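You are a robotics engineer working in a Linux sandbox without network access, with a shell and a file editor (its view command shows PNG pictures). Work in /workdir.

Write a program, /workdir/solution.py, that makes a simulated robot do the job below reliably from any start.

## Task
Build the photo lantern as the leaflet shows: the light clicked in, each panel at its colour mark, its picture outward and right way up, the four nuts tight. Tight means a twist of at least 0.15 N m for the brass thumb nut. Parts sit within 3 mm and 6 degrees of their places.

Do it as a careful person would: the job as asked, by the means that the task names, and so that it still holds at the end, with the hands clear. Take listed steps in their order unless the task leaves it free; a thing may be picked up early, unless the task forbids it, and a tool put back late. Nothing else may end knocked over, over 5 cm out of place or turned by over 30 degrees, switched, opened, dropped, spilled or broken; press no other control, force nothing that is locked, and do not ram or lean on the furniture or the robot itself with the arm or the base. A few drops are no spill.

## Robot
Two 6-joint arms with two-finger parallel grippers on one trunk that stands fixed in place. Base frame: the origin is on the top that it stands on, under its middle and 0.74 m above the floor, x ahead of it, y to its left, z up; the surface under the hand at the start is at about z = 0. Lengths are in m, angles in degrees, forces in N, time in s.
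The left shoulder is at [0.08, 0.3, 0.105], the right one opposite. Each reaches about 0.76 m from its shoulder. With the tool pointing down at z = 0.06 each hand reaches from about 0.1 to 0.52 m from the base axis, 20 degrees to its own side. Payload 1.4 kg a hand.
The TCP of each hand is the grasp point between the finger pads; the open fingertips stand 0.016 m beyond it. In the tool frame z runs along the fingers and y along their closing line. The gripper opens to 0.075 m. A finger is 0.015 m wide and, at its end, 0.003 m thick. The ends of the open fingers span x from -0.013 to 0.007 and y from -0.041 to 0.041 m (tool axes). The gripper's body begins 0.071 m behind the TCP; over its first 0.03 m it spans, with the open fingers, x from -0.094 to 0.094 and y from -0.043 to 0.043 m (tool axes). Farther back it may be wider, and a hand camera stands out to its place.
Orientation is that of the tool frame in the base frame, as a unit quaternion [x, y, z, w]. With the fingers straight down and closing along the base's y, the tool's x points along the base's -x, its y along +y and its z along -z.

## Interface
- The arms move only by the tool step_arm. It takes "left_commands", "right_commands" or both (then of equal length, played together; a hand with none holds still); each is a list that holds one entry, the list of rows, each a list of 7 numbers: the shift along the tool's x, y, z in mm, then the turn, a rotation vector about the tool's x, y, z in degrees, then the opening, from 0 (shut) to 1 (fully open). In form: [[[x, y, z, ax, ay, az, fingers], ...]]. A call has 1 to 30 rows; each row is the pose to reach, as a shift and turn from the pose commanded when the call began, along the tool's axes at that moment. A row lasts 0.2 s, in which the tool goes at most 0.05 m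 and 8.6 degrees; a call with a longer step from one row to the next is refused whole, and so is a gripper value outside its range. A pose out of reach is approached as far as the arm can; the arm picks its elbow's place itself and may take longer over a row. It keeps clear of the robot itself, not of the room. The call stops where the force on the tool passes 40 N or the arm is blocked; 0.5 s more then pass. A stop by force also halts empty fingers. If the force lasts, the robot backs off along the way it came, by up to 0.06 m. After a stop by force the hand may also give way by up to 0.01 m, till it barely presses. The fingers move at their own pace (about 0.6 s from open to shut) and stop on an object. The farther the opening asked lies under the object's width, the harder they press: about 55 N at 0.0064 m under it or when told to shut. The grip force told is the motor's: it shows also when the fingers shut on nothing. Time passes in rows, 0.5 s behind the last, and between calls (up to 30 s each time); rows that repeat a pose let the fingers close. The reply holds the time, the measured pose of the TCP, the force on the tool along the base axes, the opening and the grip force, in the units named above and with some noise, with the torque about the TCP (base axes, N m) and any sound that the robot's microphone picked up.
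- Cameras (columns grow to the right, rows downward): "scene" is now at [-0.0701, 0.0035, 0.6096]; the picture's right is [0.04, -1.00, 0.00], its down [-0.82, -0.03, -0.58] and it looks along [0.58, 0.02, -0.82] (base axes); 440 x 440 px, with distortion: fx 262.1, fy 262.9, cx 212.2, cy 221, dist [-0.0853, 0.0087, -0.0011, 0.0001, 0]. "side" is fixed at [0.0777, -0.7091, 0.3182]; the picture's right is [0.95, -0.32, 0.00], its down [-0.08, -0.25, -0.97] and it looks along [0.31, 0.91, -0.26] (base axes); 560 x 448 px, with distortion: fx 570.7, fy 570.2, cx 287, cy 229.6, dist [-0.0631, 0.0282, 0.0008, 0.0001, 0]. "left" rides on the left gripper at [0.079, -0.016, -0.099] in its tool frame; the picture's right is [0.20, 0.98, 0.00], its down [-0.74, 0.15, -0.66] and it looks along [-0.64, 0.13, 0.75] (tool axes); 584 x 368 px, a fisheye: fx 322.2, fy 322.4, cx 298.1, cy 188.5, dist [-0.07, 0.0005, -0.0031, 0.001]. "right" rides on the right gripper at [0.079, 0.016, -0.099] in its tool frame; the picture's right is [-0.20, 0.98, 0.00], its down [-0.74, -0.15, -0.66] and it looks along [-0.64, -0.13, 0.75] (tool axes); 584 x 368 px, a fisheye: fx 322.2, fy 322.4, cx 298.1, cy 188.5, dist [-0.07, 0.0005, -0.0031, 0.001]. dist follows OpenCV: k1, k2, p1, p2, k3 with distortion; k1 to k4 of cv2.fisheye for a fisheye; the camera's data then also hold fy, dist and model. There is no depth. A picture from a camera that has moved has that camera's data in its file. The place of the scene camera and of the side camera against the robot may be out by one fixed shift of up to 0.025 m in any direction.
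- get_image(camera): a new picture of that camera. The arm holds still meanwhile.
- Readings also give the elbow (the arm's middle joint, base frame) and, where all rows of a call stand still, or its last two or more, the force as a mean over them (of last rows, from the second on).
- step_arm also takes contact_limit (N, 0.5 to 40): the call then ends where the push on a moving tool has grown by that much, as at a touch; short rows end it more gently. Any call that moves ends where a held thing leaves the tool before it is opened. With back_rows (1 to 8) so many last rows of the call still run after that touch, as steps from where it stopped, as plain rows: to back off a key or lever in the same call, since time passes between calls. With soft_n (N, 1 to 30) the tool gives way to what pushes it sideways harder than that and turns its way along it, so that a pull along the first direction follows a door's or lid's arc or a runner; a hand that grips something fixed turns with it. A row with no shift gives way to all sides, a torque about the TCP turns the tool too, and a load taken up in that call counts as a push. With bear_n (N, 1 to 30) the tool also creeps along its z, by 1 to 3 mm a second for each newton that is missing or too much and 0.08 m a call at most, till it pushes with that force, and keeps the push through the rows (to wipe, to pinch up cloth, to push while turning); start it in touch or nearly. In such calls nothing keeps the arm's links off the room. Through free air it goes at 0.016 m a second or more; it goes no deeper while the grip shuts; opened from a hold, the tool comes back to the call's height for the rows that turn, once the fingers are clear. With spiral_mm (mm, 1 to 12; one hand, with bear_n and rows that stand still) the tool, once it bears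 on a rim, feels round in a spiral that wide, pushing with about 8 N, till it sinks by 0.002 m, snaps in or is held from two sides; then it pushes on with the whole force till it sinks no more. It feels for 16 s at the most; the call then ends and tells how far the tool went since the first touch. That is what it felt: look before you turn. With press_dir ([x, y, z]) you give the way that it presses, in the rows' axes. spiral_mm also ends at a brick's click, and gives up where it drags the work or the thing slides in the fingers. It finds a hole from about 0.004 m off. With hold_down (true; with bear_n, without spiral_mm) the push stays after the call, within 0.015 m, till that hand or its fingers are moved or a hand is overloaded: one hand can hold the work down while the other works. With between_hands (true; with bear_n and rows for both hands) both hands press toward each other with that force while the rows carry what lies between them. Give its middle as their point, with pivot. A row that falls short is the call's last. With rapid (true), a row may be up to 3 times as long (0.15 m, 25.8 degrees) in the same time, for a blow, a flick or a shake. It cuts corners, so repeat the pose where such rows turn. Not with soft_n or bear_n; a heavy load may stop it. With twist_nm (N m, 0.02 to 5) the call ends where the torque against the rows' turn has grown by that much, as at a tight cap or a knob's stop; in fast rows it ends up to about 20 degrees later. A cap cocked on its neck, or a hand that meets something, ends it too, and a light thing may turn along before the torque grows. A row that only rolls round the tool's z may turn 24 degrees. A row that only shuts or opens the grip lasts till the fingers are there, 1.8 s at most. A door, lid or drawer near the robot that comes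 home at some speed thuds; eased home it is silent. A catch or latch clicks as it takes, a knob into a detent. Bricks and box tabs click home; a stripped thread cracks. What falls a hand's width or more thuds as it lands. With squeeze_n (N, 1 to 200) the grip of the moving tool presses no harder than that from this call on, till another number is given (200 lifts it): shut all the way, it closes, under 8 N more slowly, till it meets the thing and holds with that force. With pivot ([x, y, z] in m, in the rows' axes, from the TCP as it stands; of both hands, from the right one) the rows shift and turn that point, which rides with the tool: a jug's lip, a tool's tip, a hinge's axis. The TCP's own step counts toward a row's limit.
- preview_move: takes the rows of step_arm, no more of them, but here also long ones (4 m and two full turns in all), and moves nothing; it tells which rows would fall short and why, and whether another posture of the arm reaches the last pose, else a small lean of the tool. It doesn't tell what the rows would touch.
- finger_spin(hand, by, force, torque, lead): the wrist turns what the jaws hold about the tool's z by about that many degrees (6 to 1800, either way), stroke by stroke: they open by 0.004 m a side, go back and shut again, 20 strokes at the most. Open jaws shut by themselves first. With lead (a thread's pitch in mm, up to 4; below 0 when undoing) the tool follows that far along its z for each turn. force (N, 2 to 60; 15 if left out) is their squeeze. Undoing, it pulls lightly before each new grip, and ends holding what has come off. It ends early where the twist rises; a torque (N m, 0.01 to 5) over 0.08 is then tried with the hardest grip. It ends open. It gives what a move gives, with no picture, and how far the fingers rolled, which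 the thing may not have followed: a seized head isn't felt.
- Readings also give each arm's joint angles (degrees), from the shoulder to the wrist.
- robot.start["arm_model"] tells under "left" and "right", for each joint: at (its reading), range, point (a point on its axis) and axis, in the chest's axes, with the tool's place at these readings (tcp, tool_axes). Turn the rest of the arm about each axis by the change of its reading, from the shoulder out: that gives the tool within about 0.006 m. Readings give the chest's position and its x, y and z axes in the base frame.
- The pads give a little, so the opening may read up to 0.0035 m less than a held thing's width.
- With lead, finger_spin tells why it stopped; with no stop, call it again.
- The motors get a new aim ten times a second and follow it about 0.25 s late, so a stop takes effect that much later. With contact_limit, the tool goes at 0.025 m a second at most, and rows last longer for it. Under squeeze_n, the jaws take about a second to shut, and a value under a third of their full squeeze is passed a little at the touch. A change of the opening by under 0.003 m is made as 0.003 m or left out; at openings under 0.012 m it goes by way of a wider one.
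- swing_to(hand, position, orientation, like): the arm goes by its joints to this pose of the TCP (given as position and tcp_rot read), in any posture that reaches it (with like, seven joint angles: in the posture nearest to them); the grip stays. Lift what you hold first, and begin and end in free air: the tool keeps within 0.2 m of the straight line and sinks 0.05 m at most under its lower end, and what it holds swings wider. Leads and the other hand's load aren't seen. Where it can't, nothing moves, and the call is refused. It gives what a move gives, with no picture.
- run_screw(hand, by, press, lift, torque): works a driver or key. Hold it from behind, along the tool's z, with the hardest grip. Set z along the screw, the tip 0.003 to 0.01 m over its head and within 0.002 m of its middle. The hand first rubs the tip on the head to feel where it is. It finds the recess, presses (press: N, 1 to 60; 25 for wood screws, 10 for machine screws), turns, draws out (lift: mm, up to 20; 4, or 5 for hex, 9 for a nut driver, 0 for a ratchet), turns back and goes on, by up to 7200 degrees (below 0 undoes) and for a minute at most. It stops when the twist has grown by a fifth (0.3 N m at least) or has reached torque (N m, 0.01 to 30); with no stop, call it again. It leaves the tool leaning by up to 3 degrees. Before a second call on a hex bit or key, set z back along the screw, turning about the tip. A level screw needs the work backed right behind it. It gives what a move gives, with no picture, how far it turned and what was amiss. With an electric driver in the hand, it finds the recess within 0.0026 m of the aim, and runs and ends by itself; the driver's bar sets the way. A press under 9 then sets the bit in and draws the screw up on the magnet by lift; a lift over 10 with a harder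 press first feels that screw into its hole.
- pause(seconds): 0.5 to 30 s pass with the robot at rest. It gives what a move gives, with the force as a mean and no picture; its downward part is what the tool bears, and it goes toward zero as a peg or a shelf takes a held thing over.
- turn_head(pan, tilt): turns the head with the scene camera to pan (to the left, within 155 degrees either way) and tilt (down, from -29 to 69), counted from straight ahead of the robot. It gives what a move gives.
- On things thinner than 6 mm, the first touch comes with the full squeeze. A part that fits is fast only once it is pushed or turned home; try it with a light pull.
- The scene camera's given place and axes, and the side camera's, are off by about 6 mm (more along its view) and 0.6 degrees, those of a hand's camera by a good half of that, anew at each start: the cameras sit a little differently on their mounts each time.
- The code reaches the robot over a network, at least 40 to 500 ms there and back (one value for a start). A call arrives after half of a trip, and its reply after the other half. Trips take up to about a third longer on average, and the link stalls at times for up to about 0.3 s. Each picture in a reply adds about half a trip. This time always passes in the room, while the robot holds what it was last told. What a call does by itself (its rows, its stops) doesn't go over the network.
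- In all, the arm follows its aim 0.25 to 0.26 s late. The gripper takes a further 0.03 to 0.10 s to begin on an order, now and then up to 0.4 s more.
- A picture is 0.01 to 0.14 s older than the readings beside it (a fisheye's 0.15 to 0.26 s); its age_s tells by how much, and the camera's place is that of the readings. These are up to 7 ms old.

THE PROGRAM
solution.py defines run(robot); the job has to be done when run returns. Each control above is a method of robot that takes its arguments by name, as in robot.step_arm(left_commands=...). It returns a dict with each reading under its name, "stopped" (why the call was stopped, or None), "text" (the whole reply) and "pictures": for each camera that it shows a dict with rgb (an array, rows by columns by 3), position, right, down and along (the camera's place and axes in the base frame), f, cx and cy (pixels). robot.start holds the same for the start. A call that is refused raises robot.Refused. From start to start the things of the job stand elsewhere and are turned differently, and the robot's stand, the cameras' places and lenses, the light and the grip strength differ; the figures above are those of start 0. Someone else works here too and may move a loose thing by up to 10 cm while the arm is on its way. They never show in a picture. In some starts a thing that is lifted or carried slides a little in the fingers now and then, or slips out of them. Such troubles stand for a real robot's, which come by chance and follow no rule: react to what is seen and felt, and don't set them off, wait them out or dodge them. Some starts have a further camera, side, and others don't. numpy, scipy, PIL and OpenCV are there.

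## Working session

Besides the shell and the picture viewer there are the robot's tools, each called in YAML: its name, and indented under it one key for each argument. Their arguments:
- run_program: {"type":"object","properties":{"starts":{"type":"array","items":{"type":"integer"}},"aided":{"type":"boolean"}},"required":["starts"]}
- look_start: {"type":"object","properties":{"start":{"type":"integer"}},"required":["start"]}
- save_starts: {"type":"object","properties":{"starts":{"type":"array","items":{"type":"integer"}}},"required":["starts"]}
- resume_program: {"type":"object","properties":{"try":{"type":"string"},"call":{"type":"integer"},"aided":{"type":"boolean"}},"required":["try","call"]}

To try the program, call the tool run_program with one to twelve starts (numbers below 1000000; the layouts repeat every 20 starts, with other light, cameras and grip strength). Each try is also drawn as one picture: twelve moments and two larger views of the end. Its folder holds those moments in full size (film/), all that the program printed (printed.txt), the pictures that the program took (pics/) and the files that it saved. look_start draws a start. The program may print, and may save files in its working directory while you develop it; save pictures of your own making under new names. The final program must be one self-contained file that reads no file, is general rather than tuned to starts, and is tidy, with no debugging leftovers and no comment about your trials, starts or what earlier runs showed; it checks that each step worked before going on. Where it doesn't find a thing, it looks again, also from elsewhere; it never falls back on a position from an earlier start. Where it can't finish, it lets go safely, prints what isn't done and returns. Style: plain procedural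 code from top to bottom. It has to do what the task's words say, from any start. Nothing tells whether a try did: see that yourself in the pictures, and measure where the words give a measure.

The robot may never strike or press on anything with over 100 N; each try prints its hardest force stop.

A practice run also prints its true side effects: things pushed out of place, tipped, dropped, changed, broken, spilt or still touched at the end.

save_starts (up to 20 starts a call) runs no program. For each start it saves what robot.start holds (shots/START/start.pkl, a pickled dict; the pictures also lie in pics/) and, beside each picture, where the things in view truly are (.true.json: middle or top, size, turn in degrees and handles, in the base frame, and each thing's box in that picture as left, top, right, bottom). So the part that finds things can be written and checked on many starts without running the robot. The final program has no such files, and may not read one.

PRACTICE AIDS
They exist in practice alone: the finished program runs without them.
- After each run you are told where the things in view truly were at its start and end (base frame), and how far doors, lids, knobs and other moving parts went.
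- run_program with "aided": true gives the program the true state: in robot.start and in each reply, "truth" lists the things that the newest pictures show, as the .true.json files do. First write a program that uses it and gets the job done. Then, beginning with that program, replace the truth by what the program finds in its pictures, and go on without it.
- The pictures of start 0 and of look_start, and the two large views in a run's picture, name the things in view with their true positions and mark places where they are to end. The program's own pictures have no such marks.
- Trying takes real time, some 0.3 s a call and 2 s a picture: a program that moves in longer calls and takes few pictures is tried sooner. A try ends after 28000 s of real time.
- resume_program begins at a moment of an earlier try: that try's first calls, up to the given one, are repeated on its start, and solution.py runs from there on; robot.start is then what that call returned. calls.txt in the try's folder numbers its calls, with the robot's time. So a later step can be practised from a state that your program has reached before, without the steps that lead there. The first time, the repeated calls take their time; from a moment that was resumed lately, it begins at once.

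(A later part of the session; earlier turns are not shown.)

```bash
cd /workdir && cat src/seek.py src/hold.py
```

```text
# ---------------------------------------------------------------- finding the loose parts

CELL, MAP_HEIGHT = 2.0, 16.0
MAP = np.stack(np.meshgrid(np.arange(-260, 240, CELL), np.arange(-470, 471, CELL), indexing="ij"), -1)


def table_map(pic, T):
    """A picture with the kit at T in its camera, redrawn as a map of the table: red, green and blue."""
    image = sample(pic["rgb"], project(pic, carry(T, np.dstack([MAP, np.full(MAP.shape[:2], MAP_HEIGHT)]))))
    return cv2.split(image.astype(np.float32) + 6)


def shifted(image, x, y):
    return sample(image, np.indices(image.shape).transpose(1, 2, 0)[..., ::-1] + np.array([y, x]) / CELL)


def blob_score(image, radius, around):
    """How far round spots stand out from nearly all their surroundings."""
    outside = np.sort([shifted(cv2.GaussianBlur(image, (0, 0), 1.2), x, y) for x, y in ring(0, 0, around, 10)], 0)
    return cv2.GaussianBlur(image, (0, 0), radius / CELL / 2) - outside[-3]


def nut_score(red, green, blue):
    brass = (green - blue) / (green + blue) * np.clip((red / green - 1) * 8, 0, 1) * np.clip(green / red * 5 - 2, 0, 1)
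    return blob_score(brass, 9, 20) / 0.16, 0 * red


def light_score(red, green, blue):
    white = np.log(np.minimum(green, blue))
    return blob_score(np.maximum(white, np.median(white[90:200, 80:390])), 17, 33) / 0.3, 0 * red


def roof_score(red, green, blue):
    """How well a brown square, at its best turn, stands out along its rim."""
    brown = cv2.GaussianBlur(np.minimum((red - green) / (red + green), (green - blue) / (green + blue)), (0, 0), 1)
    scores = []
    for yaw in range(0, 90, 5):
        rim = [(R @ (54, y), R @ (66, y)) for R in (turn(yaw + k * 90)[:2, :2] for k in range(4)) for y in (-45, 0, 45)]
        total = sum(np.clip((shifted(brown, *a) - shifted(brown, *b)) / 0.05, -0.5, 1) for a, b in rim)
        scores.append(cv2.GaussianBlur(total / 7, (0, 0), 1.5))
    return np.max(scores, 0), np.argmax(scores, 0) * 5.0


# For each kind of loose part: its score, the height of what is seen of it, and its least distance to another.
LOOKS = {"roof": (roof_score, 6, 90), "light": (light_score, 19, 40), "nut": (nut_score, 13, 21)}


def ground_at(x, y, margin=0.0):
    """The height of the mat or the table."""
    return MAT_TOP if abs(x - 22.2) < 135 + margin and abs(y) < 320 + margin else 0.0


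def spots_in(pic, T, score_of, height, apart):
    """The places (x, y, turn) at which a kind of part seems to lie, the likeliest first; known things don't count."""
    score, yaw = score_of(*table_map(pic, T))
    known = [(thing["shape"], T @ place_of(name)) for name, thing in things.items() if name not in BOUNDS]
    eye = inv(T)[:3, 3]
    spots = []
    while score.max() > 1 and len(spots) < 8:
        cell = np.unravel_index(score.argmax(), score.shape)
        way = (*MAP[cell], MAP_HEIGHT) - eye
        point = eye + way * (ground_at(*MAP[cell], height) + height - eye[2]) / way[2]
        around = carry(T, np.c_[ring(*point[:2], height / 2, 8), np.full(8, point[2])])
        shown = in_picture(pic, project(pic, around)) & ~hidden(around, known, margin=1)
        if shown.sum() > 3 and room_at(point[None], "room") > 0 and room_at(point[None], "robot") > -30:
            spots.append(np.r_[point[:2], yaw[cell], score[cell]])
        score[np.linalg.norm(MAP - MAP[cell], axis=2) < apart] = 0
    return spots


def overview():
    """Swings both arms aside and takes a picture with the head's camera; gives it with the kit's pose in it."""
    for hand in HANDS:
        rest(hand, 40)
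    pic = dict(link["robot"].get_image(camera="scene")["pictures"]["scene"])
    return pic, align_scene(pic)


def ways_to_lie(name, x, y, yaw):
    """The poses in which a part seen at x, y can rest, the usual one first."""
    levels = dict.fromkeys(ground_at(x, y, margin) for margin in (0, 8, -8))
    if name == "roof":
        return [pose((x, y, ground_at(x, y, 20)), turn(yaw))]
    poses = [pose((x, y, z)) for z in levels]
    if name in NUTS:
        poses += [pose((x, y, z + NUT_HEIGHT), rot((180, 0, 0))) for z in levels]
        poses += [pose((x, y, z + NUT_WIDTH / 2), turn(way) @ rot((0, 90, 0))) @ pose((0, 0, -10))
                  for z in levels for way in range(0, 360, 30)]
        poses += [pose((x, y, z + 11.4), turn(way) @ rot((0, 52.5, 0))) @ pose((0, 0, -10.9))
                  for z in levels for way in range(0, 360, 30)]
    return poses


def put_loose(name, T):
    """Notes a part as lying at about T; it is surer of its height and slope than of its place."""
    shape, middle = (nut_shape(), 10) if name in NUTS else (light_shape(), 10) if name == "light" else (roof_shape(), 5)
    at_edge = ground_at(*T[:2, 3], shape["radius"] / 2) != ground_at(*T[:2, 3], -shape["radius"] / 2)
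    slope = 4 if at_edge else 0.4
    spin = 3 if name == "roof" else 10 if abs(T[2, 2]) < 0.8 else 0.1
    R = np.kron(np.eye(2), T[:3, :3])
    put(name, T, R.T @ np.diag(np.square([4, 4, slope / 2, slope, slope, spin])) @ R, None, shape, (0, 0, middle))


def kind_of(name):
    return name.split()[0]


def survey(names):
    """Notes where the head's camera shows the named loose parts; gives the likely spots for each kind."""
    pic, T = overview()
    spots = {}
    for name in names:
        things.pop(name, None)
    for kind, looks in LOOKS.items():
        sought = [name for name in names if kind_of(name) == kind]
        if sought:
            spots[kind] = spots_in(pic, T, *looks)
            log("   survey", kind, np.array(spots[kind]))  #DBG
            for name, spot in zip(sought, spots[kind]):
                put_loose(name, ways_to_lie(name, *spot[:3])[0])
    return spots


def inspect(name, spot):
    """Looks closely at a spot for the part and for the way it lies; True if it is there."""
    poses = ways_to_lie(name, *spot[:3])
    put_loose(name, poses[0])
    for hand in nearest_hands(spot):
        rest(other(hand))
        if not go_and_watch(hand, poses[0][:3, 3] + (0, 0, 12), [name], (), (150, 180, 220, 270, 330)):
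            continue
        pic = look(hand)
        sight([pic], "board")
        blockers = all_but(blockers_for(hand), name)
        shares = []
        for T in poses:
            put_loose(name, T)
            shares.append(match([(pic, blockers)], name)[0])
        log("   inspect", name, np.array(shares))  #DBG
        put_loose(name, poses[int(np.argmax(shares))])
        if max(shares) > 0.55 and sight([pic], name):
            return True
    return False


def view_from(hand, target):
    """A picture of the table round target from a hand's camera, with the kit's pose in it; None if out of reach."""
    rest(other(hand))
    for lean, away in ((12, 270), (25, 290), (40, 310), (55, 330)):
        try:
            travel(hand, view_pose(hand, target, facing(bearing(hand, target), lean), away), OPEN)
        except Failed:
            continue
        pic = look(hand)
        sight([pic], "board")
        return pic, inv(tool(hand) @ mount_of(hand))


def locate(name, loose):
    """Finds a part among the loose ones: with the head's camera, or else with the hands' from all round."""
    kind = kind_of(name)
    for target in (None, (-60, -170), (-60, 170), (70, -130), (70, 130), (-30, -330), (-30, 330), (-140, 0)):
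        if target is None:
            spots = survey([name] + [part for part in loose if part != name])[kind]
        else:
            things.pop(name, None)
            view = view_from(nearest_hands(target)[0], np.array([*target, MAT_TOP]))
            spots = spots_in(*view, *LOOKS[kind]) if view else []
        for spot in spots[:4]:
            for part in loose:
                if kind_of(part) == kind and part in things and np.hypot(*(place_of(part)[:2, 3] - spot[:2])) < 12:
                    del things[part]
            if inspect(name, spot):
                return
    things.pop(name, None)
    raise Failed("the %s wasn't found" % name)


def panels_by_colour():
    """Tells the panels apart with the head's camera and, while a doubt is left, with the hands'."""
    face = np.array([(0, y, z) for y in np.linspace(-36, 36, 19) for z in np.linspace(20, 85, 17)])
    counts = np.zeros((len(PANELS), len(SIDES)))
    for target in (None, (60, -150, 60), (60, -260, 60)):
        view = overview() if target is None else view_from("right", np.array(target))
        if view:
            pic, T = view
            masks = colour_masks(pic)
            parts = {name: (shape, T @ place) for name, (shape, place) in fixtures().items() if name not in BOUNDS}
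            for k, name in enumerate(PANELS):
                points = carry(parts[name][1], face)
                uv = project(pic, points)
                shown = in_picture(pic, uv) & ~hidden(points, all_but(parts, name), margin=2)
                counts[k] += [sample(masks[colour], uv[None])[0, shown].sum() for colour in SIDES]
        shares = counts / (counts.sum(1, keepdims=True) + 15)
        log("panel colours", shares.ravel())  #DBG
        colours_found = linear_sum_assignment(-shares)[1]
        if np.sort(shares[range(len(PANELS)), colours_found])[1] > 0.55:
            return {list(SIDES)[k]: name for k, name in zip(colours_found, PANELS)}
    raise Failed("the panels' colours couldn't be told apart")


# ---------------------------------------------------------------- picking up and fitting in

PAD = np.array([-2.0, 0.0, 7.5])
# Heights over an opening: to carry a part there, and to line it up.
CARRY, HOVER = 22.0, 3.5
# How far a part may have slid in the fingers, along the tool's axes, and the base in its frame.
SLIDE = np.array([7.0, 0.3, 7.0, 0.5, 7.0, 0.5])
BASE_PLAY = np.array([0.5, 0.5, 0.03, 0.03, 0.03, 0.4])
# The hands and poses with which the part now in work was gripped; a new attempt prefers others.
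tried = []


def grip(point, yaw, lean):
    """The tool's pose, in a part's frame, with its pads at point."""
    return pose(point, facing(yaw, lean)) @ pose(-PAD)


def ease_at(hand, stops, gap, around, close, least):
    """How easily a hand takes some poses: 1 with ample reach and room. It gives up once that is under least."""
    score, joints = 1.0, []
    for T in stops:
        q, margin = reach(hand, T)
        joints.append(q)
        score = min(score, margin / 5)
        if score <= least:
            return score
    for q in joints:
        score = min(score, clearance(hand, q, gap, around, close, False) / 9)
        if score <= least:
            break
    return score


def choose_grip(name, options, gap, rise, fall, close, least=0.25):
    """The first of the options (hand, grip, goal) with reach, room and a view at both ends, or else the best."""
    start = place_of(name)
    around = fixtures()
    best = (least, None)
    for hand, G, goal in options:
        stops = [start @ G, lifted(start @ G, rise), goal @ G, lifted(goal @ G, fall),
                 lifted(goal @ G, fall / 2), lifted(start @ G, rise / 2)]
        score = ease_at(hand, stops, gap, around, (name, *close), best[0])
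        if score > best[0]:
            score = min(score, 0.3 + len(in_view(hand, reach(hand, stops[1])[0], name)) / 50)
            score *= 0.6 ** sum(hand == used and np.abs(difference(stops[0], T)).max() < 14 for used, T in tried)
        if score > best[0]:
            best = (score, (hand, G, goal))
            if score >= 1:
                break
    if best[1] is None:
        raise Failed("no way was found to hold the %s" % name)
    tried.append((best[1][0], start @ best[1][1]))
    log("grip", name, best[0], best[1][0], "fingers", (start @ best[1][1])[:3, 2], best[1][1][:3, 3])  #DBG
    return best[1]


def in_tool_axes(name, sigma):
    """The covariance of a held thing's pose whose spread is given along the tool's axes."""
    R = np.kron(np.eye(2), things[name]["pose"][:3, :3])
    return R.T @ np.diag(np.square(sigma)) @ R


def take_hold(hand, name, point, flat):
    """Notes a thing as held at its point: the pads centre it and square it to themselves."""
    X = inv(tool(hand)) @ place_of(name)
    across = X[1, :3]
    if flat:
        k = np.abs(across).argmax()
        squared = np.eye(3)[k] * np.sign(across[k])
    else:
        squared = unit(across * (1, 1, 0))
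    R = X[:3, :3] @ rot(np.degrees(np.cross(squared, across)))
    log("   held at", carry(X, point), "gap", arms[hand]["gap"], np.degrees(np.cross(squared, across)))  #DBG
    put(name, pose(carry(X, point) * (1, 0, 1), R) @ pose(-np.array(point)), np.zeros(6), hand, middle=point)
    loosen(name, in_tool_axes(name, (1.5, 0.25, 1.5, 0.4, 1.5, 0.4 if flat else 1.5)))
    things[name]["width"] = arms[hand]["gap"]


def pick(hand, name, G, width, rise, doubt, flat, spare=14.0):
    """Grips and lifts a thing, looking at it from above and again between the fingers."""
    rest(other(hand), 40 * (place_of(name)[1, 3] * SIDE_OF[hand] < 0))
    above = need(hand, lifted(place_of(name) @ G, rise), reach(hand, place_of(name) @ G)[0])
    around = obstacles(hand)
    wide = [gap for gap in (OPEN, (OPEN + width + spare) / 2) if clearance(hand, above, gap, around, [name]) > 10]
    travel(hand, above, (wide + [width + spare])[0])
    loosen(name, doubt)
    if not observe([hand], name, doubt=np.array(doubt) * 3):
        raise Failed("the %s wasn't where it had been" % name)
    for tolerance in (1.8, 2.4, 3.0):
        glide(hand, lifted(place_of(name) @ G, rise), jaws=width + spare)
        glide(hand, lifted(place_of(name) @ G, rise * 0.45), 7)
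        learn_sag(hand, 1.0)
        glide(hand, place_of(name) @ G, 5)
        learn_sag(hand, 0.5)
        loosen(name, np.array(doubt) / 3)
        if sight([look(hand)], name, np.array(doubt) * 2) == 0:
            break
        log("   arrived", difference(place_of(name) @ G, tool(hand)))  #DBG
        if np.linalg.norm(difference(place_of(name) @ G, tool(hand))[:3]) < tolerance:
            set_jaws(hand, 0)
            if max(width - 4.5, 0.4) < arms[hand]["gap"] < width + 1.5:
                take_hold(hand, name, carry(G, PAD), flat)
                draw_off(hand, min(rise, 28))
                return check_hold(name)
            log("   bad gap", arms[hand]["gap"])  #DBG
            set_jaws(hand, width + spare)
            break
    draw_off(hand, rise)
    raise Failed("the %s wasn't gripped" % name)


def holding(name, T):
    """The tool's pose that puts the held thing at T."""
    return T @ inv(in_holder(name))


def check_hold(name):
    gap, width = arms[things[name]["hand"]]["gap"], things[name]["width"]
    if gap < max(width - 3, width / 2):
        raise Failed("the %s left the fingers" % name)


def measure_held(name, others=()):
    """Looks with both cameras at how the held thing lies in the fingers, and at the things it is to meet."""
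    hand = things[name]["hand"]
    check_hold(name)
    loosen(name, in_tool_axes(name, SLIDE / 7))
    if not observe((hand, other(hand)), name, *others, doubt=in_tool_axes(name, SLIDE)):
        raise Failed("the %s isn't seen in the fingers" % name)


def bring(name, goal, height, others, later=()):
    """Takes the held thing to a height over its goal, and has the other hand watch it there."""
    hand = things[name]["hand"]
    if np.linalg.norm(off_goal(name, goal)[:2]) < 12:
        glide(hand, holding(name, lifted(goal, height + CARRY)), 7)
    else:
        travel(hand, holding(name, lifted(goal, height + CARRY)))
    check_hold(name)
    later = [*later, *(need(hand, holding(name, lifted(goal, z))) for z in (height / 2, 0))]
    go_and_watch(other(hand), goal[:3, 3] + (0, 0, height + 10), [name, *others], later)
    measure_held(name, [thing for thing in others if thing != "base"])


def ramp_to(hand, q, gain):
    """Comes down to q the same way each time, so that friction leaves the same lag, and learns that lag."""
    arm = arms[hand]
    rise = jacobian(hand, q)[2]
    ways = np.where(np.abs(rise) > 0.4, np.sign(rise), 1)
    aim = q + arm["sag"] - ways * FRICTION
    aims = [aim + ways * (0.8, 1, 1, 0.9, 0.9, 0.9) * k for k in (1, 1, 1, 0.75, 0.5, 0.25, 0, 0, 0)]
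    arm["goal"] = q
    play(hand, in_rows(hand, arm["aim"], np.clip(aims, arm["limits"][:, 0] + 0.2, arm["limits"][:, 1] - 0.2)))
    arm["sag"] += gain * np.clip(q - arm["q"], -0.8, 0.8)


def off_goal(name, T, point=(0, 0, 0)):
    return carry(place_of(name), point) - carry(T, point)


def depth_in(name, T, point=(0, 0, 0)):
    """How far a point of the held thing is down in the opening at T; 0 if it is beside it."""
    off = off_goal(name, T, point)
    log("   depth", off, arms[things[name]["hand"]]["force"])  #DBG
    return -off[2] if np.hypot(off[0], off[1]) < 4 else 0.0


def sink(name, goal, points, tolerance, depth, others=()):
    """Brings points of the held thing just over their places at goal(), and lowers it by the shoulder alone.

    The other joints stay stuck where they are, so the thing comes down where it was measured.
    Returns how far it went in."""
    hand = things[name]["hand"]
    arm = arms[hand]
    points = np.array(points, float)
    shoulder = np.eye(6)[1]
    for n in range(18):
        q = need(hand, holding(name, goal()))
        shoulder_up = shoulder / jacobian(hand, q, carry(in_holder(name), points[0]))[2, 1]
        ramp_to(hand, q + shoulder_up * (HOVER + 2 * (n < 2)), max(0.8 / (1 + 0.4 * n), 0.25))
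        if n == 1:
            measure_held(name, others)
        down = tool_at(hand, arm["q"] + shoulder * (q - arm["q"])) @ in_holder(name)
        miss = (carry(down, points) - carry(goal(), points)) @ goal()[:3, :2]
        log("   home", n, miss.ravel(), "z", off_goal(name, goal(), points[0])[2].round(1))  #DBG
        if n > 1 and (np.abs(miss) < np.array(tolerance) * (1 + n / 16)).all():
            break
    way = shoulder_up * (off_goal(name, goal(), points[0])[2] + depth)
    arm["goal"] = arm["q"] - way
    play(hand, [arm["aim"] - way * k for k in (0.2, 0.4, 0.6, 0.8, 1, 1)])
    return depth_in(name, goal(), points[0])


def wiggle(name, T, size, spin, pivot=(0, 0, 0)):
    """Circles the held thing's aim round T, so that it can fall into a hole that it stands on."""
    hand = things[name]["hand"]
    path = [arms[hand]["goal"]]
    for k in range(25):
        r, a = min(1, (k + 1) / 8, (24 - k) / 5), k * np.pi / 4
        shake = pose(r * np.multiply(size, (np.cos(a), np.sin(a), 0)), turn(r * spin * np.sin(0.7 * a)))
        path.append(need(hand, holding(name, T @ pose(pivot) @ shake @ pose(-np.array(pivot))), path[-1]))
    follow(hand, path[1:])
    loosen("base", BASE_PLAY)


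def enter(name, goal, points, tolerance, depth, enough, others=()):
    """Sinks the held thing into the opening at goal(), feeling round for it after a miss."""
    for attempt in range(5):
        if sink(name, goal, points, tolerance, depth, others) > enough:
            return
        wiggle(name, lifted(goal(), -depth), 2.5 + attempt / 2, 1.5)
        if depth_in(name, goal(), points[0]) > enough:
            return
        glide(things[name]["hand"], holding(name, lifted(goal(), 9)))
    raise Failed("the %s didn't go in" % name)


def lower(name, T):
    """Lowers a held thing, which is guided, to T; wiggles it where it hangs."""
    hand = things[name]["hand"]
    stuck = 0
    while off_goal(name, T)[2] > 1.2 + 2.5 * stuck:
        if stuck == 4:
            raise Failed("the %s stuck on its way down" % name)
        level = max(off_goal(name, T)[2] - (18 if stuck else 32), 0)
        glide(hand, holding(name, lifted(T, level - 2.5)), 7)
        if off_goal(name, T)[2] - level > (3 if level else 1.2):
            stuck += 1
            wiggle(name, lifted(T, max(off_goal(name, T)[2] - 6, -3)), 1 + stuck / 2, 1.0 + stuck)
        log("   lower", level, difference(place_of(name), T), arms[hand]["force"], stuck)  #DBG


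def press(hand, tip, force, rows=6):
    """Leans the joints' aims off their places so that a point of the tool pushes straight down with force."""
    arm = arms[hand]
    torques = np.degrees(jacobian(hand, arm["q"], tip)[2]) * -force / 1000
    aim = np.clip(arm["q"] + arm["sag"] + torques / STIFFNESS, arm["limits"][:, 0] + 0.2, arm["limits"][:, 1] - 0.2)
    arm["goal"] = arm["q"].copy()
    play(hand, in_rows(hand, arm["aim"], np.linspace(arm["aim"], aim, rows + 1)[1:]))


def ease(hand):
    """Takes the aims back to where the joints are, so that the hand pushes on nothing."""
    arm = arms[hand]
    arm["goal"] = arm["q"].copy()
    play(hand, in_rows(hand, arm["aim"], np.linspace(arm["aim"], arm["q"] + arm["sag"], 4)[1:]))


def resting(name, R, spot):
    """The pose, with the axes R, in which a part touches the ground at spot."""
    shape = things[name]["shape"]
    return pose(spot - (*(R @ shape["centre"])[:2], (shape["points"] @ R[2]).min()), R)


def touch_down(name, goal):
    """Takes the held part to its goal on the mat, going on downward till it must have touched."""
    hand = things[name]["hand"]
    travel(hand, holding(name, lifted(goal, 25)))
    check_hold(name)
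    observe([hand], name, doubt=in_tool_axes(name, SLIDE))
    glide(hand, holding(name, lifted(goal, 7)), 6)
    learn_sag(hand, 1.0)
    glide(hand, holding(name, lifted(goal, -4)), 2.5)
    log("   touch down", difference(place_of(name), goal), arms[hand]["force"])  #DBG


def let_go(name, sigma, rise, spare=10.0):
    """Opens the fingers a little and draws them off upward."""
    hand = things[name]["hand"]
    ease(hand)
    put(name, place_of(name), sigma)
    loosen("base", BASE_PLAY)
    set_jaws(hand, things[name]["width"] + spare)
    draw_off(hand, rise)
```

```bash
cd /workdir && cat src/steps.py src/nuts.py src/job.py src/dbg.py
```

```text
# ---------------------------------------------------------------- the steps of the leaflet

POST_TOP = FLOOR + POST_HEIGHT


def on_base(T, height=0.0):
    return place_of("base") @ lifted(T, height)


def back_off(name, T):
    """Lifts the held thing clear after a miss, which may have shifted the base."""
    glide(things[name]["hand"], holding(name, lifted(T, 9)))
    loosen("base", BASE_PLAY)


def check_place(name, goal, sigma, tolerance=2.0):
    """Looks at a part with both cameras, from other places too if need be; it must be at its goal."""
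    middle = things[name]["shape"]["centre"]
    for hand in (None, *nearest_hands(goal[:3, 3])):
        put(name, on_base(goal), sigma, middle=middle)
        if hand:
            rest(other(hand))
            go_and_watch(hand, carry(on_base(goal), 1.7 * middle), [name])
        seen = observe([hand] if hand else HANDS, name, doubt=(0.5, 0.5, 8, 1, 1, 1))
        off = difference(place_of(name), on_base(goal))
        log("PLACED", name, seen, off)  #DBG
        if seen and np.abs(off[:3]).max() < tolerance and np.abs(off[3:5]).max() < 4:
            return
    raise Failed("the %s doesn't sit in its place" % name)


def fit_light(name):
    if not things[name]["hand"]:
        start = place_of(name)
        options = [(hand, inv(pose(R=start)) @ grip((0, 0, 15.5), yaw, lean),
                    pose((0, 0, BASE_TOP), turn(end - yaw) @ start[:3, :3]))
                   for lean in (15, 22, 30, 38) for hand in nearest_hands(start[:3, 3]) for end in range(-180, 180, 15)
                   for yaw in bearing(hand, start[:3, 3]) + np.array([0, -40, 40])
                   if abs(wrap(end - bearing(hand, (0, 0)))) < 80]
        hand, G, things[name]["goal"] = choose_grip(name, options, 52, 35, 115, ("board", "base"))
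        pick(hand, name, G, 44, 35, (3, 3, 0.2, 0.2, 0.2, 0.1), False)
    hand, goal = things[name]["hand"], things[name]["goal"]
    travel(hand, holding("light", on_base(goal, 115)))
    check_hold(name)
    sight([look(hand)], "light", in_tool_axes("light", SLIDE))
    glide(hand, holding("light", on_base(goal, CARRY)))
    go_and_watch(other(hand), (0, 0, 45), ["light", "base"])
    measure_held("light")
    enter(name, lambda: on_base(goal, RING_TOP - BASE_TOP), [(0, 0, 0)], (0.5, 0.5), 5, 0.9)
    let_go("light", (1, 1, 1, 1, 1, 0.1), 22, 7)
    log("light", difference(place_of("light"), on_base(goal)))  #DBG
    click_light(hand, goal)


def click_light(hand, goal):
    """Presses the middle of the light with the shut fingers until it clicks."""
    tip = np.array([0, 0, FINGER_PROFILE[0, 0]])
    top = pose(on_base(goal, 25.5)[:3, 3], tool(hand)) @ pose(-tip)
    glide(hand, lifted(top, 14), jaws=6)
    learn_sag(hand)
    link["heard"] = ""
    glide(hand, lifted(top, -3), 4)
    log("   on light", difference(tool(hand), top))  #DBG
    for force in (12, 19, 25, 30, 34):
        press(hand, tip, force, 3)
        log("   press", force, difference(tool(hand), top), arms[hand]["force"])  #DBG
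        if "heard" in link["heard"] or np.linalg.norm(difference(tool(hand), top)[:3]) > 6 + force / 2:
            break
    ease(hand)
    glide(hand, lifted(top, 30), 8)
    draw_off(hand, 70, 40)
    put("light", on_base(goal), (0.5, 0.5, 2, 2, 2, 0.1))
    loosen("base", BASE_PLAY)
    check_place("light", goal, (0.5, 0.5, 2, 2, 2, 0.1))


def fit_post(name, rod):
    entry = ROD_TOP - FLOOR
    if not things[name]["hand"]:
        options = [(hand, grip((0, 0, height), yaw, lean), pose((*rod, FLOOR), turn(end - yaw)))
                   for lean in (22, 28, 34, 40, 46) for height in (64, 54) for hand in HANDS
                   for yaw in (0, -90, 90) for end in (0, -90, 90)]
        hand, G, things[name]["goal"] = choose_grip(name, options, 32, 40, entry + CARRY, ("base",))
        pick(hand, name, G, 20, 45, (1, 1, 0.2, 0.3, 0.3, 2), True)
    goal = things[name]["goal"]
    bring(name, on_base(goal), entry, ["base"])
    enter(name, lambda: on_base(goal, entry), [(0, 0, 0)], (0.7, 0.7), 8, 3.5)
    lower(name, on_base(goal))
    let_go(name, (0.6, 0.6, 2, 0.3, 0.3, 1.5), 75)
    check_place(name, goal, (0.6, 0.6, 0.5, 0.4, 0.4, 2))


def slots_for(goal):
    """The two posts at a panel's goal, and the panel's pose with its foot level in the mouths of their slots."""
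    posts, mouths = [], []
    for y in (-45, 45):
        rod = carry(on_base(goal), (0, y, 0))
        posts.append(min(POSTS, key=lambda post: np.linalg.norm(place_of(post)[:3, 3] - rod)))
        T = place_of(posts[-1])
        inward = np.round(T[:3, :3].T @ on_base(goal)[:3, 1] * -np.sign(y))
        mouths.append(carry(T, inward * 8 + (0, 0, POST_HEIGHT)))
    along = mouths[1] - mouths[0]
    return posts, pose((mouths[0] + mouths[1]) / 2, turn(np.degrees(np.arctan2(-along[0], along[1]))))


def stand_and_regrip(name, G):
    """Stands the held panel on the mat between the loosened fingers, and takes it again with the grip G."""
    hand = things[name]["hand"]
    around, grips = fixtures(), (inv(in_holder(name)), G)
    spots = [np.array([x, y * SIDE_OF[hand], MAT_TOP]) for y in (125, 165, 205, 245, 285, 95) for x in (-30, -65, 0, 60)]
    best = (0.25, None)
    for spot in spots:
        for off in (0, 30, -30, 60, -60):
            T = pose(spot, turn(bearing(hand, spot) + off - heading(G[:3, 2])))
            edge = carry(T, [(0, y, 6) for y in range(-38, 39, 4)])
            room = min(distance(carry(inv(place), edge), shape) + 20 * (key in ("board", "room"))
                       for key, (shape, place) in around.items())
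            if room > 20 and best[0] < 1:
                stops = [lifted(T, height) @ each for height in (0, 30) for each in grips]
                best = max(best, (ease_at(hand, stops, 8, around, (), best[0]), T), key=lambda pair: pair[0])
    if best[1] is None:
        raise Failed("no place was found to stand the %s" % name)
    log("stand", best[0], six(best[1]))  #DBG
    touch_down(name, best[1])
    ease(hand)
    put(name, place_of(name), (1, 1, 1, 1, 1, 1))
    set_jaws(hand, 8)
    glide(hand, place_of(name) @ G, 2)
    learn_sag(hand)
    set_jaws(hand, 0)
    if arms[hand]["gap"] < 0.8:
        raise Failed("the %s fell over" % name)
    take_hold(hand, name, carry(G, PAD), True)
    loosen(name, in_tool_axes(name, SLIDE / 3))
    draw_off(hand, 28)


def take_panel(name, goal, fall, posts):
    """Takes a panel from its stand; where no one grip suits both the stand and the slots, it is changed on the way."""
    grips = [(hand, grip((0, 0, PANEL_HEIGHT - depth), yaw, first), grip((0, 0, PANEL_HEIGHT - depth), yaw, last))
             for first, last in [(lean, lean) for lean in (24, 30, 36, 42, 48)]
             + [(first, last) for first in (28, 20, 10) for last in (38, 44, 50, 55)]
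             for depth in (16, 24) for hand in HANDS[::-1] for yaw in (90, -90)]
    options = [(hand, G, goal @ later @ inv(G)) for hand, G, later in grips]
    hand, G, end = choose_grip(name, options, 16, 30, fall, ("base", *posts))
    pick(hand, name, G, 3, 32, (1, 1.5, 0.2, 0.2, 1.5, 1), True)
    if not np.allclose(end, goal):
        stand_and_regrip(name, inv(goal) @ end @ G)


def fit_panel(name, colour):
    """One corner goes into its slot first, well short of the slot's back; pushed there, it lets the other in."""
    goal = pose(R=turn(SIDES[colour])) @ pose((45, 0, BASE_TOP))
    entry = POST_TOP - BASE_TOP
    posts = slots_for(goal)[0]
    if not things[name]["hand"]:
        take_panel(name, goal, entry + CARRY, posts)
    hand = things[name]["hand"]
    bring(name, on_base(goal), entry, posts)
    near = -np.sign(in_holder(name)[2, 1])
    corner = np.array([0, near * 38.4, 0])

    def tilted(inward, height, tilt):
        return slots_for(goal)[1] @ pose(corner + (0, -near * inward, height), rot((-near * tilt, 0, 0))) @ pose(-corner)

    for attempt in range(5):
        depth = sink(name, lambda: tilted(1.3, 0, 4.5), [corner, -corner], [(0.3, 0.9), (0.6, 9)], 4.5, posts)
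        if depth < 2.5 and attempt:
            wiggle(name, tilted(1.3, -4.5, 4.5), (2.5, 0.5, 0), 0)
            depth = -off_goal(name, tilted(1.3, 0, 4.5), corner)[2]
        if depth > 2.5:
            glide(hand, holding(name, tilted(-1.5, -5, 4.5)), 1)
            log("   pushed", difference(place_of(name), tilted(0, -5, 4.5)), arms[hand]["force"])  #DBG
            follow(hand, [need(hand, holding(name, tilted(-1.5, -5 - k * 0.5, 4.5 - k * 0.5))) for k in range(1, 10)])
            for spin in (0, 2, 3.5):
                if spin:
                    wiggle(name, tilted(-1.5, -7, 0), (0.5, 1, 0), spin, corner)
                depth = -off_goal(name, tilted(0, 0, 0), -corner)[2]
                log("   second", spin, depth, difference(place_of(name), tilted(0, 0, 0)), arms[hand]["force"])  #DBG
                if depth > 5:
                    break
            if depth > 5:
                break
        back_off(name, tilted(1.3, 0, 4.5))
        for post in posts:
            loosen(post, (0.5, 0.5, 0, 0.3, 0.3, 1.5))
    else:
        raise Failed("the %s panel didn't go into its slots" % colour)
    measure_held(name, posts)
    lower(name, on_base(goal))
    let_go(name, (0.6, 0.6, 2, 0.3, 0.3, 1.5), 50)
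    for post in posts:
        loosen(post, (0.5, 0.5, 0, 0.3, 0.3, 1.5))
    check_place(name, goal, (0.7, 0.7, 1.5, 0.4, 0.5, 0.7))


def fit_roof(name):
    entry = ROD_TOP - POST_TOP
    if not things[name]["hand"]:
        start = place_of(name)
        options = [(hand, grip((0, 0, 29), yaw, lean), pose((0, 0, POST_TOP), turn(end)))
                   for lean in (18, 26, 34) for hand in HANDS for off in (0, 20, -20, 40, -40, 60, -60)
                   for yaw in [bearing(hand, start[:3, 3]) + off - rvec(start)[2]]
                   for end in (0, 90, 180, 270) if abs(wrap(end + yaw - bearing(hand, (0, 0)))) < 50]
        hand, G, things[name]["goal"] = choose_grip(name, options, 32, 35, entry + CARRY, ("base",))
        pick(hand, name, G, 20, 35, (2, 2, 1, 1, 1, 2), False)
    goal = things[name]["goal"]
    bring(name, on_base(goal), entry, ["base"])
    enter(name, lambda: on_base(goal, entry), np.c_[RODS, np.zeros(4)], (0.9, 0.9), 9, 5)
    lower(name, on_base(goal))
    let_go("roof", (0.6, 0.6, 2, 0.3, 0.3, 1.5), 35)
    check_place("roof", goal, (0.8, 0.8, 1, 0.5, 0.5, 0.8))


# ---------------------------------------------------------------- the nuts

KNURL = np.array([0, 0, 14.0])
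ROOF_TOP = POST_TOP + ROOF_PLATE
PITCH = 0.8
# The twist (N m) that a nut is given, well over the 0.15 that it needs.
TIGHT = 0.32
LANTERN = ("board", "base", "roof", *POSTS, *PANELS)


def free_spots(name, hand):
    """The places on the mat, on a hand's own side, with the most room round them."""
    around = [part for key, part in fixtures().items() if key not in (name, "board", *BOUNDS)]
    spots = [np.array([x, y * SIDE_OF[hand], MAT_TOP]) for x in (-55, -25, -80) for y in (185, 150, 220, 255, 285)]
    room = [min(80, *(distance(carry(inv(T), [spot + (0, 0, 10)]), shape) for shape, T in around)) for spot in spots]
    return [spots[k] for k in np.argsort(-np.array(room), kind="stable")[:3] if room[k] > 28]


def tipping_grips(name, middle, change):
    """Ways to take a round part by its middle and set it on a free spot with its axis tipped upward by change.

    A hand leans farthest both ways when it faces well aside of its arm, so that is how the part is set down."""
    start = place_of(name)
    points = things[name]["shape"]["points"]
    options = []
    for hand in nearest_hands(start[:3, 3]):
        if 25 < tilt_of(start) < 155:
            yaws = [(heading(-start[:3, 2]), -1), (heading(start[:3, 2]), 1)]
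        else:
            yaws = [(bearing(hand, start[:3, 3]) + off, way) for off in (0, 35, -35, 70, -70) for way in (-1, 1)]
        for spot in free_spots(name, hand):
            for yaw, way in yaws:
                for last in ([8 + way * 44] if change else (22, 32, 10, 42, -12)):
                    first, point = last - way * change, np.array(middle, float)
                    R = start[:3, :3].T @ facing(yaw, first)
                    for lean in (first, last):
                        up = R @ facing(0, lean)[2]
                        point += up * max(13.3 + lean / 40 - point @ up + (points @ up).min(), 0)
                    options += [(hand, pose(point, R) @ pose(-PAD),
                                 resting(name, facing(bearing(hand, spot) + off, last) @ R.T, spot))
                                for off in (65, -65, 80, -80)]
    return options


def right_nut(name):
    """Tips a nut upward by up to a quarter turn, or else lays it where that can be done."""
    tilt = tilt_of(place_of(name))
    change = tilt - 90 if tilt > 135 else tilt
    try:
        options = tipping_grips(name, (0, 0, 12), change - 6) + tipping_grips(name, (0, 0, 12), change - 14)
        hand, G, goal = choose_grip(name, options, 33, 30, 25, ("board", "room"), 0.65)
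    except Failed:
        hand, G, goal = choose_grip(name, tipping_grips(name, (0, 0, 12), 0), 33, 30, 25, ("board", "room"))
    pick(hand, name, G, NUT_WIDTH, 30, (2, 2, 0.3, 0.3, 0.3, 0.1), False, 10)
    touch_down(name, goal)
    let_go(name, (2, 2, 1, 1, 1, 1), 30, 14)
    if not inspect(name, (*carry(goal, (0, 0, 10))[:2], 0)):
        raise Failed("the %s isn't where it was set down" % name)


def at_rod(rod, height, yaw, lean):
    """The tool's pose with its pads on the knurl of a nut whose foot is at this height on a rod."""
    return on_base(pose((*rod, height))) @ grip(KNURL, yaw, lean)


def widest_sweep(hand, name, rod):
    """The stances (bearing, lean) of the longest clockwise stroke that a hand can make round a rod."""
    around = {key: part for key, part in fixtures().items() if key != name}
    best = []
    for lean in (24, 30, 18, 36, 42):
        sweep = []
        for yaw in bearing(hand, rod) + np.arange(75, -76, -10):
            free = ease_at(hand, [at_rod(rod, ROOF_TOP + 2, yaw, lean)], NUT_WIDTH + 10, around, LANTERN, 0.9) > 0.9
            sweep = sweep + [(yaw, lean)] if free else []
            best = max(best, sweep, key=len)
        if len(best) > 13:
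            break
    return np.array(best)


def arc(hand, rod, height, first, last, step, near):
    path = []
    for yaw, lean in np.linspace(first, last, int(np.linalg.norm(last - first) / step) + 2)[1:]:
        near = need(hand, at_rod(rod, height, yaw, lean), near)
        path.append(near)
    return path


def stance(hand):
    """The bearing and the lean of a hand's fingers."""
    T = tool_at(hand, arms[hand]["goal"])
    ahead = np.cross(T[:3, 1], (0, 0, 1))
    return np.array([heading(ahead), np.degrees(np.arctan2(T[:3, 2] @ ahead, -T[2, 2]))])


def stroke(hand, rod, height, first, last):
    """Opens the fingers, swings them back round the rod to first, grips and turns to last."""
    here = [arms[hand]["goal"]] * 2
    now = first + wrap(stance(hand) - first)
    back = arc(hand, rod, height, now, first, 17, here[0])
    forth = arc(hand, rod, height, first, last, 14, back[-1])
    jaws = [NUT_WIDTH + 10] * (len(here + back) + 1) + [NUT_WIDTH - 4.5] * (len(forth) + 2)
    play(hand, lead_along(hand, here + back + back[-1:] * 3 + forth), jaws, rapid=True)


def firm_stroke(hand, rod, first, last, twist):
    """Turns a nut in short steps with the hardest grip; True once it resists with this twist."""
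    set_jaws(hand, NUT_WIDTH + 10)
    follow(hand, arc(hand, rod, ROOF_TOP, first + wrap(stance(hand) - first), first, 7, arms[hand]["goal"]))
    set_jaws(hand, 0)
    for q in arc(hand, rod, ROOF_TOP, first, last, 5, arms[hand]["goal"]):
        follow(hand, [q])
        log_stroke(hand, "f")  #DBG
        if arms[hand]["torque"][2] > twist:
            return True
    return False


def set_nut(name, rod):
    """Sets a nut on its rod, collar down, and starts it on the thread."""
    entry = ROD_TOP - ROOF_TOP
    if not things[name]["hand"]:
        for _ in range(6):
            if tilt_of(place_of(name)) > 25:
                right_nut(name)
        start = place_of(name)
        if tilt_of(start) > 25:
            raise Failed("the %s couldn't be stood upright" % name)
        options = [(hand, grip(KNURL, yaw, lean), pose((*rod, ROOF_TOP), turn(bearing(hand, rod) + end - yaw)))
                   for lean in (24, 30, 18, 36, 42, 12) for hand in nearest_hands(start[:3, 3]) for end in (25, 0, 55)
                   for off in (0, 20, -20, 40, -40, 60, -60, 80, -80, 100, -100)
                   for yaw in [bearing(hand, start[:3, 3]) + off - rvec(start)[2]]]
        hand, G, things[name]["goal"] = choose_grip(name, options, 33, 30, entry + CARRY, (*LANTERN, "room"))
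        pick(hand, name, G, NUT_WIDTH, 30, (2, 2, 0.3, 0.3, 0.3, 0.1), False, 10)
    hand, goal = things[name]["hand"], things[name]["goal"]
    turned = [reach(hand, holding(name, on_base(goal) @ pose(R=turn(-angle))))[0] for angle in (30, 60)]
    bring(name, on_base(goal), entry, ["base", "roof"], turned)
    enter(name, lambda: on_base(goal, entry), [(0, 0, 0)], (0.6, 0.6), 7, 2)
    height = place_of(name)[2, 3]
    path = [arms[hand]["goal"]]
    for angle in range(6, 61, 6):
        q, margin = reach(hand, holding(name, on_base(pose((*rod, height - 3), turn(-angle) @ goal[:3, :3]))), path[-1])
        if margin < 2:
            break
        path.append(q)
    follow(hand, path)
    let_go(name, np.ones(6), 26)
    check_place(name, pose((*rod, ROOF_TOP + 3)), (0.5, 0.5, 1.5, 1, 1, 0.1), 3.5)


def nut_height(name, hand):
    """How far a nut on its rod stands over the roof, seen by the other hand's camera."""
    loosen(name, (0.2, 0.2, 0.7, 0.2, 0.2, 0.1))
    if not observe([other(hand)], name, "roof"):
        log("   nut not seen")  #DBG
    log("   height", (inv(place_of("roof")) @ place_of(name))[2, 3] - ROOF_PLATE)  #DBG
    return (inv(place_of("roof")) @ place_of(name))[2, 3] - ROOF_PLATE


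def tighten(name, rod):
    """Runs a nut down its rod, stroke by stroke, with the hand that turns it best."""
    near = min(HANDS, key=lambda hand: np.linalg.norm(tool(hand)[:2, 3] - rod))
    sweeps = {hand: widest_sweep(hand, name, rod) for hand in HANDS}
    hand = max(HANDS, key=lambda hand: len(sweeps[hand]) + 4.5 * (hand == near))
    if len(sweeps[hand]) < 5:
        raise Failed("there is no room to turn the %s" % name)
    first, last = sweeps[hand][[0, -1]]
    if hand != near:
        rest(near)
    height = place_of(name)[2, 3]
    travel(hand, at_rod(rod, height + 24, *(first + last) / 2), NUT_WIDTH + 22)
    later = [reach(hand, at_rod(rod, ROOF_TOP, *between))[0] for between in np.linspace(first, last, 5)]
    go_and_watch(other(hand), np.array([*rod, height + 8]), [name, "roof"], later)
    observe(HANDS, name, "roof")
    for above in (10, 0):
        glide(hand, at_rod(rod, height + above, *(first + last) / 2), 6, NUT_WIDTH + 12)
        learn_sag(hand, 0.8)
    log("sweep", hand, first, last, nut_truth())  #DBG
    drop = PITCH * (first - last)[0] / 360
    twists = []
    for _ in range(6):
        for _ in range(int(max(nut_height(name, hand), 0) / drop + 1.3)):
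            stroke(hand, rod, max(place_of(name)[2, 3] - 1.5, ROOF_TOP), first, last)
            twists.append(arms[hand]["torque"][2])
            things[name]["pose"] = lifted(things[name]["pose"], -min(drop, place_of(name)[2, 3] - ROOF_TOP))
        log("   twists", np.array(twists), nut_truth())  #DBG
        if nut_height(name, hand) < 0.7 and firm_stroke(hand, rod, first, last, np.median(twists[:8]) + TIGHT):
            break
    else:
        raise Failed("the %s didn't get tight" % name)
    ease(hand)
    set_jaws(hand, NUT_WIDTH + 12)
    draw_off(hand, 24)
    check_place(name, pose((*rod, ROOF_TOP)), (0.5, 0.5, 1, 0.5, 0.5, 0.1), 1.8)
    after_tight(name)  #DBG


# ---------------------------------------------------------------- the job

def regroup(name):
    """After a failure: keeps a part that is still held, or else opens the fingers and draws them off."""
    hand = things[name]["hand"] if name in things else None
    if hand:
        try:
            check_hold(name)
            loosen(name, in_tool_axes(name, SLIDE / 3))
        except Failed:
            log("LOST", name)  #DBG
            put(name, place_of(name), np.full(6, 5.0))
            if kind_of(name) not in LOOKS:
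                raise


def do_step(name, loose, fit, *where):
    """Fits a part; after a failure it looks for the part anew and tries again."""
    tried.clear()
    for attempt in range(4):
        try:
            if name in loose and not (name in things and things[name]["hand"]):
                locate(name, loose)
            fit(name, *where)
            checkpoint(name.replace(" ", "") + "t" * (fit is tighten))  #DBG
            if name in loose:
                loose.remove(name)
            return
        except Failed as trouble:
            log("FAILED", trouble)  #DBG
            if attempt == 3:
                raise
            regroup(name)


def build(robot, left):
    """Goes through the leaflet, striking from the list left what is done."""
    find_kit(robot)
    checkpoint("kit")  #DBG
    loose = ["light", "roof", *NUTS]
    panels = panels_by_colour()
    steps = [("light", fit_light)]
    steps += [(POSTS[k], fit_post, RODS[rod]) for k, rod in ((1, 3), (2, 0), (0, 2), (3, 1))]
    steps += [(panels[colour], fit_panel, colour) for colour in ("blue", "green", "yellow", "red")]
    steps += [("roof", fit_roof)] + [(name, fit, RODS[rod]) for name, rod in zip(NUTS, (0, 3, 1, 2))
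                                     for fit in (set_nut, tighten)]
    steps = dev_steps(steps)  #DBG
    for name, fit, *where in steps:
        do_step(name, loose, fit, *where)
        left.pop(0)
    for hand in HANDS:
        rest(hand)


import pickle, os, time
np.set_printoptions(suppress=True, linewidth=220, precision=2)
DBG = {"n": 0, "last": None, "truth": None, "time": 0}
def log(*a):
    with open(DBG.get("logfile", "log.txt"), "a") as f: print(f"[{DBG['n']+DBG.get('first',0)}]", *a, file=f)
def log_reply(hand, reply):
    extra = [l for l in reply["text"].split("\n") if l and not l.startswith(("time", "left_", "right_", "chest", "head", "left joints", "right joints"))]
    if extra: log("   TEXT", extra)
def log_pic(pic):
    pic["n"] = DBG["n"] + DBG.get("first", 0)
def log_sight(name, views, z, L, share, count, good):
    log("   sight", "".join(v[0]["hand"][0] for v in views), name, "ok" if good else "BAD", f"{share:.2f} {count} z2={z@z:.1f}", (L @ z)[:6].round(1))
    for view in views:
        if "hook" in DBG: DBG["hook"](view[0], name, view, z, good)
def truth(word):
    return [o for o in DBG["truth"] or link["robot"].start.get("truth", []) if word in o["name"]]
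def nut_truth():
    return [(o['centre'][2], o.get('yaw'), o.get('tilt')) for o in truth('nut') if o['centre'][2] > .09] + [(o['centre'][:2], o['yaw']) for o in truth('lantern base')]
def log_stroke(hand, n):
    A, r = arms[hand], DBG["last"]
    u = np.linalg.solve(jacobian(hand, A["q"], PAD), (0, 0, 0, 0, 0, 1.0)); lag = A["aim"] - A["sag"] - A["q"]
    log("   stroke", n, "tz", A["torque"][2], "work %.2f" % (lag * STIFFNESS @ u), "lag6 %.2f" % lag[5], "F", A["force"], r[hand + "_gripper_force"], "gap %.1f" % A["gap"], [o.get('yaw') for o in truth('nut') if o['centre'][2] > .09])
def after_tight(*a): pass
def dev_steps(steps): return steps
class Recorder:
    def __init__(s, robot):
        s.r = robot; s.start = robot.start; s.Refused = robot.Refused
        if "hook" not in DBG: pickle.dump(dict(robot.start), open("log.pkl", "wb"))
    def __getattr__(s, k):
        def call(**kw):
            r = getattr(s.r, k)(**kw); DBG["n"] += 1
            if "time" in r: DBG["last"] = r; DBG["time"] = r["time"]
            if r.get("truth"): DBG["truth"] = r["truth"]
            if "hook" not in DBG:
                with open("log.pkl", "ab") as f: pickle.dump((k, kw, r), f)
            return r
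        return call
def checkpoint(tag):
    log("CHECKPOINT", tag, "t", DBG["time"], "cpu %.0f" % time.process_time(), time.strftime("%H:%M"))
    if "hook" in DBG: return
    pickle.dump(dict(arms=arms, belief=belief, things=things, link={k: v for k, v in link.items() if k not in ("robot", "reply")}, n=DBG["n"] + DBG.get("first", 0)), open(f"cp_{tag}.pkl", "wb"))
def restore(robot, path):
    c = pickle.load(open(path, "rb")); arms.update(c["arms"]); belief.update(c["belief"]); things.update(c["things"]); link.update(c["link"]); link["robot"] = robot; DBG["first"] = c["n"]
def main(robot):
    build(robot, [0] * 20)
def run(robot):
    rec = Recorder(robot); link["robot"] = rec
    try: main(rec); log("FINISHED", DBG["time"])
    except BaseException as e:
        import traceback; log(traceback.format_exc()); print("ENDED", repr(e)[:200])
```

```bash
cd /workdir && cat sm.sh lg.py | head -40; for r in 2 10 16 18; do echo == $r; grep -n -A14 AGAIN runs/019_start$r/log.txt | grep -E "AGAIN|stroke|height|twists|FAILED|FINISHED" | cut -c1-220 | head -12; done
```

```text
#!/bin/bash
# sm.sh NNN : troubles of each try of a batch
for d in $(ls -d runs/$1_* | sort -V); do echo "== ${d#runs/} $(grep CHECKP $d/log.txt | tail -1 | awk '{print $3,$1,$5,$7,$8}') $(grep -c "] FINISHED" $d/log.txt)"; grep -E "FAILED|LOST|heard: (th|cr)|MOVED" $d/log.txt | sed -E "s/ +/ /g; s/TEXT //; s/; the commanded.*//; s/stopped in row//g" | cut -c1-${W:-100} | awk '{k=$0; sub(/^\[[0-9]+\]/,"",k); if(k!=p)print; p=k}' | head -${N:-9}; done
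"""lg.py run first last [skipwords]: compact log"""
import sys,re
run,a,b=sys.argv[1],int(sys.argv[2]),int(sys.argv[3]);skip=sys.argv[4].split(',') if len(sys.argv)>4 else []
import glob,os
f=run if os.path.isfile(run) else sorted(glob.glob(f'runs/{run}*/log.txt'),key=len)[0]
out=[];homes=[];n=0
for l in open(f):
    m=re.match(r'\[(\d+)\] +(.*)',l)
    if not m:
        if a<=n<=b and re.match(r'\S*(Error|Failed)',l):out.append(l.strip()[:150])
        continue
    n,t=int(m[1]),m[2]
    if not a<=n<=b or any(w in t for w in skip+['route','Traceback']):continue
    if re.match(r'sight \w+ (base|board) ok',t) and 'allsight' not in skip:continue
    t=re.sub(r' +',' ',t).replace('[ ','[').replace(' ]',']').replace('out of reach, approached as far as the arm can','OOR')
    t=re.sub(r'(\d\.\d\d)\d+',r'\1',t)
    if t.startswith('home'):homes.append(t);continue
    if homes:out.append(f'  homes x{len(homes)}: {homes[-1]}');homes=[]
    if out and t[:30]==out[-1].split(' ',1)[-1][:30] and 'TEXT' in t:continue
    out.append(f'{n} {t[:150]}')
print('\n'.join(out[:int(os.environ.get('N',70))]))
== 2
989:[714] AGAIN [(0.126, -151.0, 0), (0.126, 7.0, 0), (0.126, 3.0, 0), (0.126, -99.0, 0), ([0.333, 0.08], -90.0)]
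== 10
1062:[721] AGAIN [(0.126, 91.0, 0), (0.126, -49.0, 0), (0.126, -69.0, 0), (0.126, -32.0, 0), ([0.333, -0.02], -90.0)]
== 16
1162:[777] AGAIN [(0.126, 46.0, 0), (0.126, -90.0, 0), (0.126, -42.0, 0), (0.126, 59.0, 0), ([0.333, -0.02], -90.0)]
1175-[785]    height 0.06857426090142837
1176-[786]    twists [-0.01] [(0.126, 46.0, 0), (0.126, -90.0, 0), (0.126, -42.0, 0), (0.126, 59.0, 0), ([0.333, -0.02], -90.0)]
== 18
1235:[793] AGAIN [(0.126, -52.0, 0), (0.126, 6.0, 0), (0.126, -54.0, 0), (0.126, -45.0, 0), ([0.333, -0.02], -90.0)]
```

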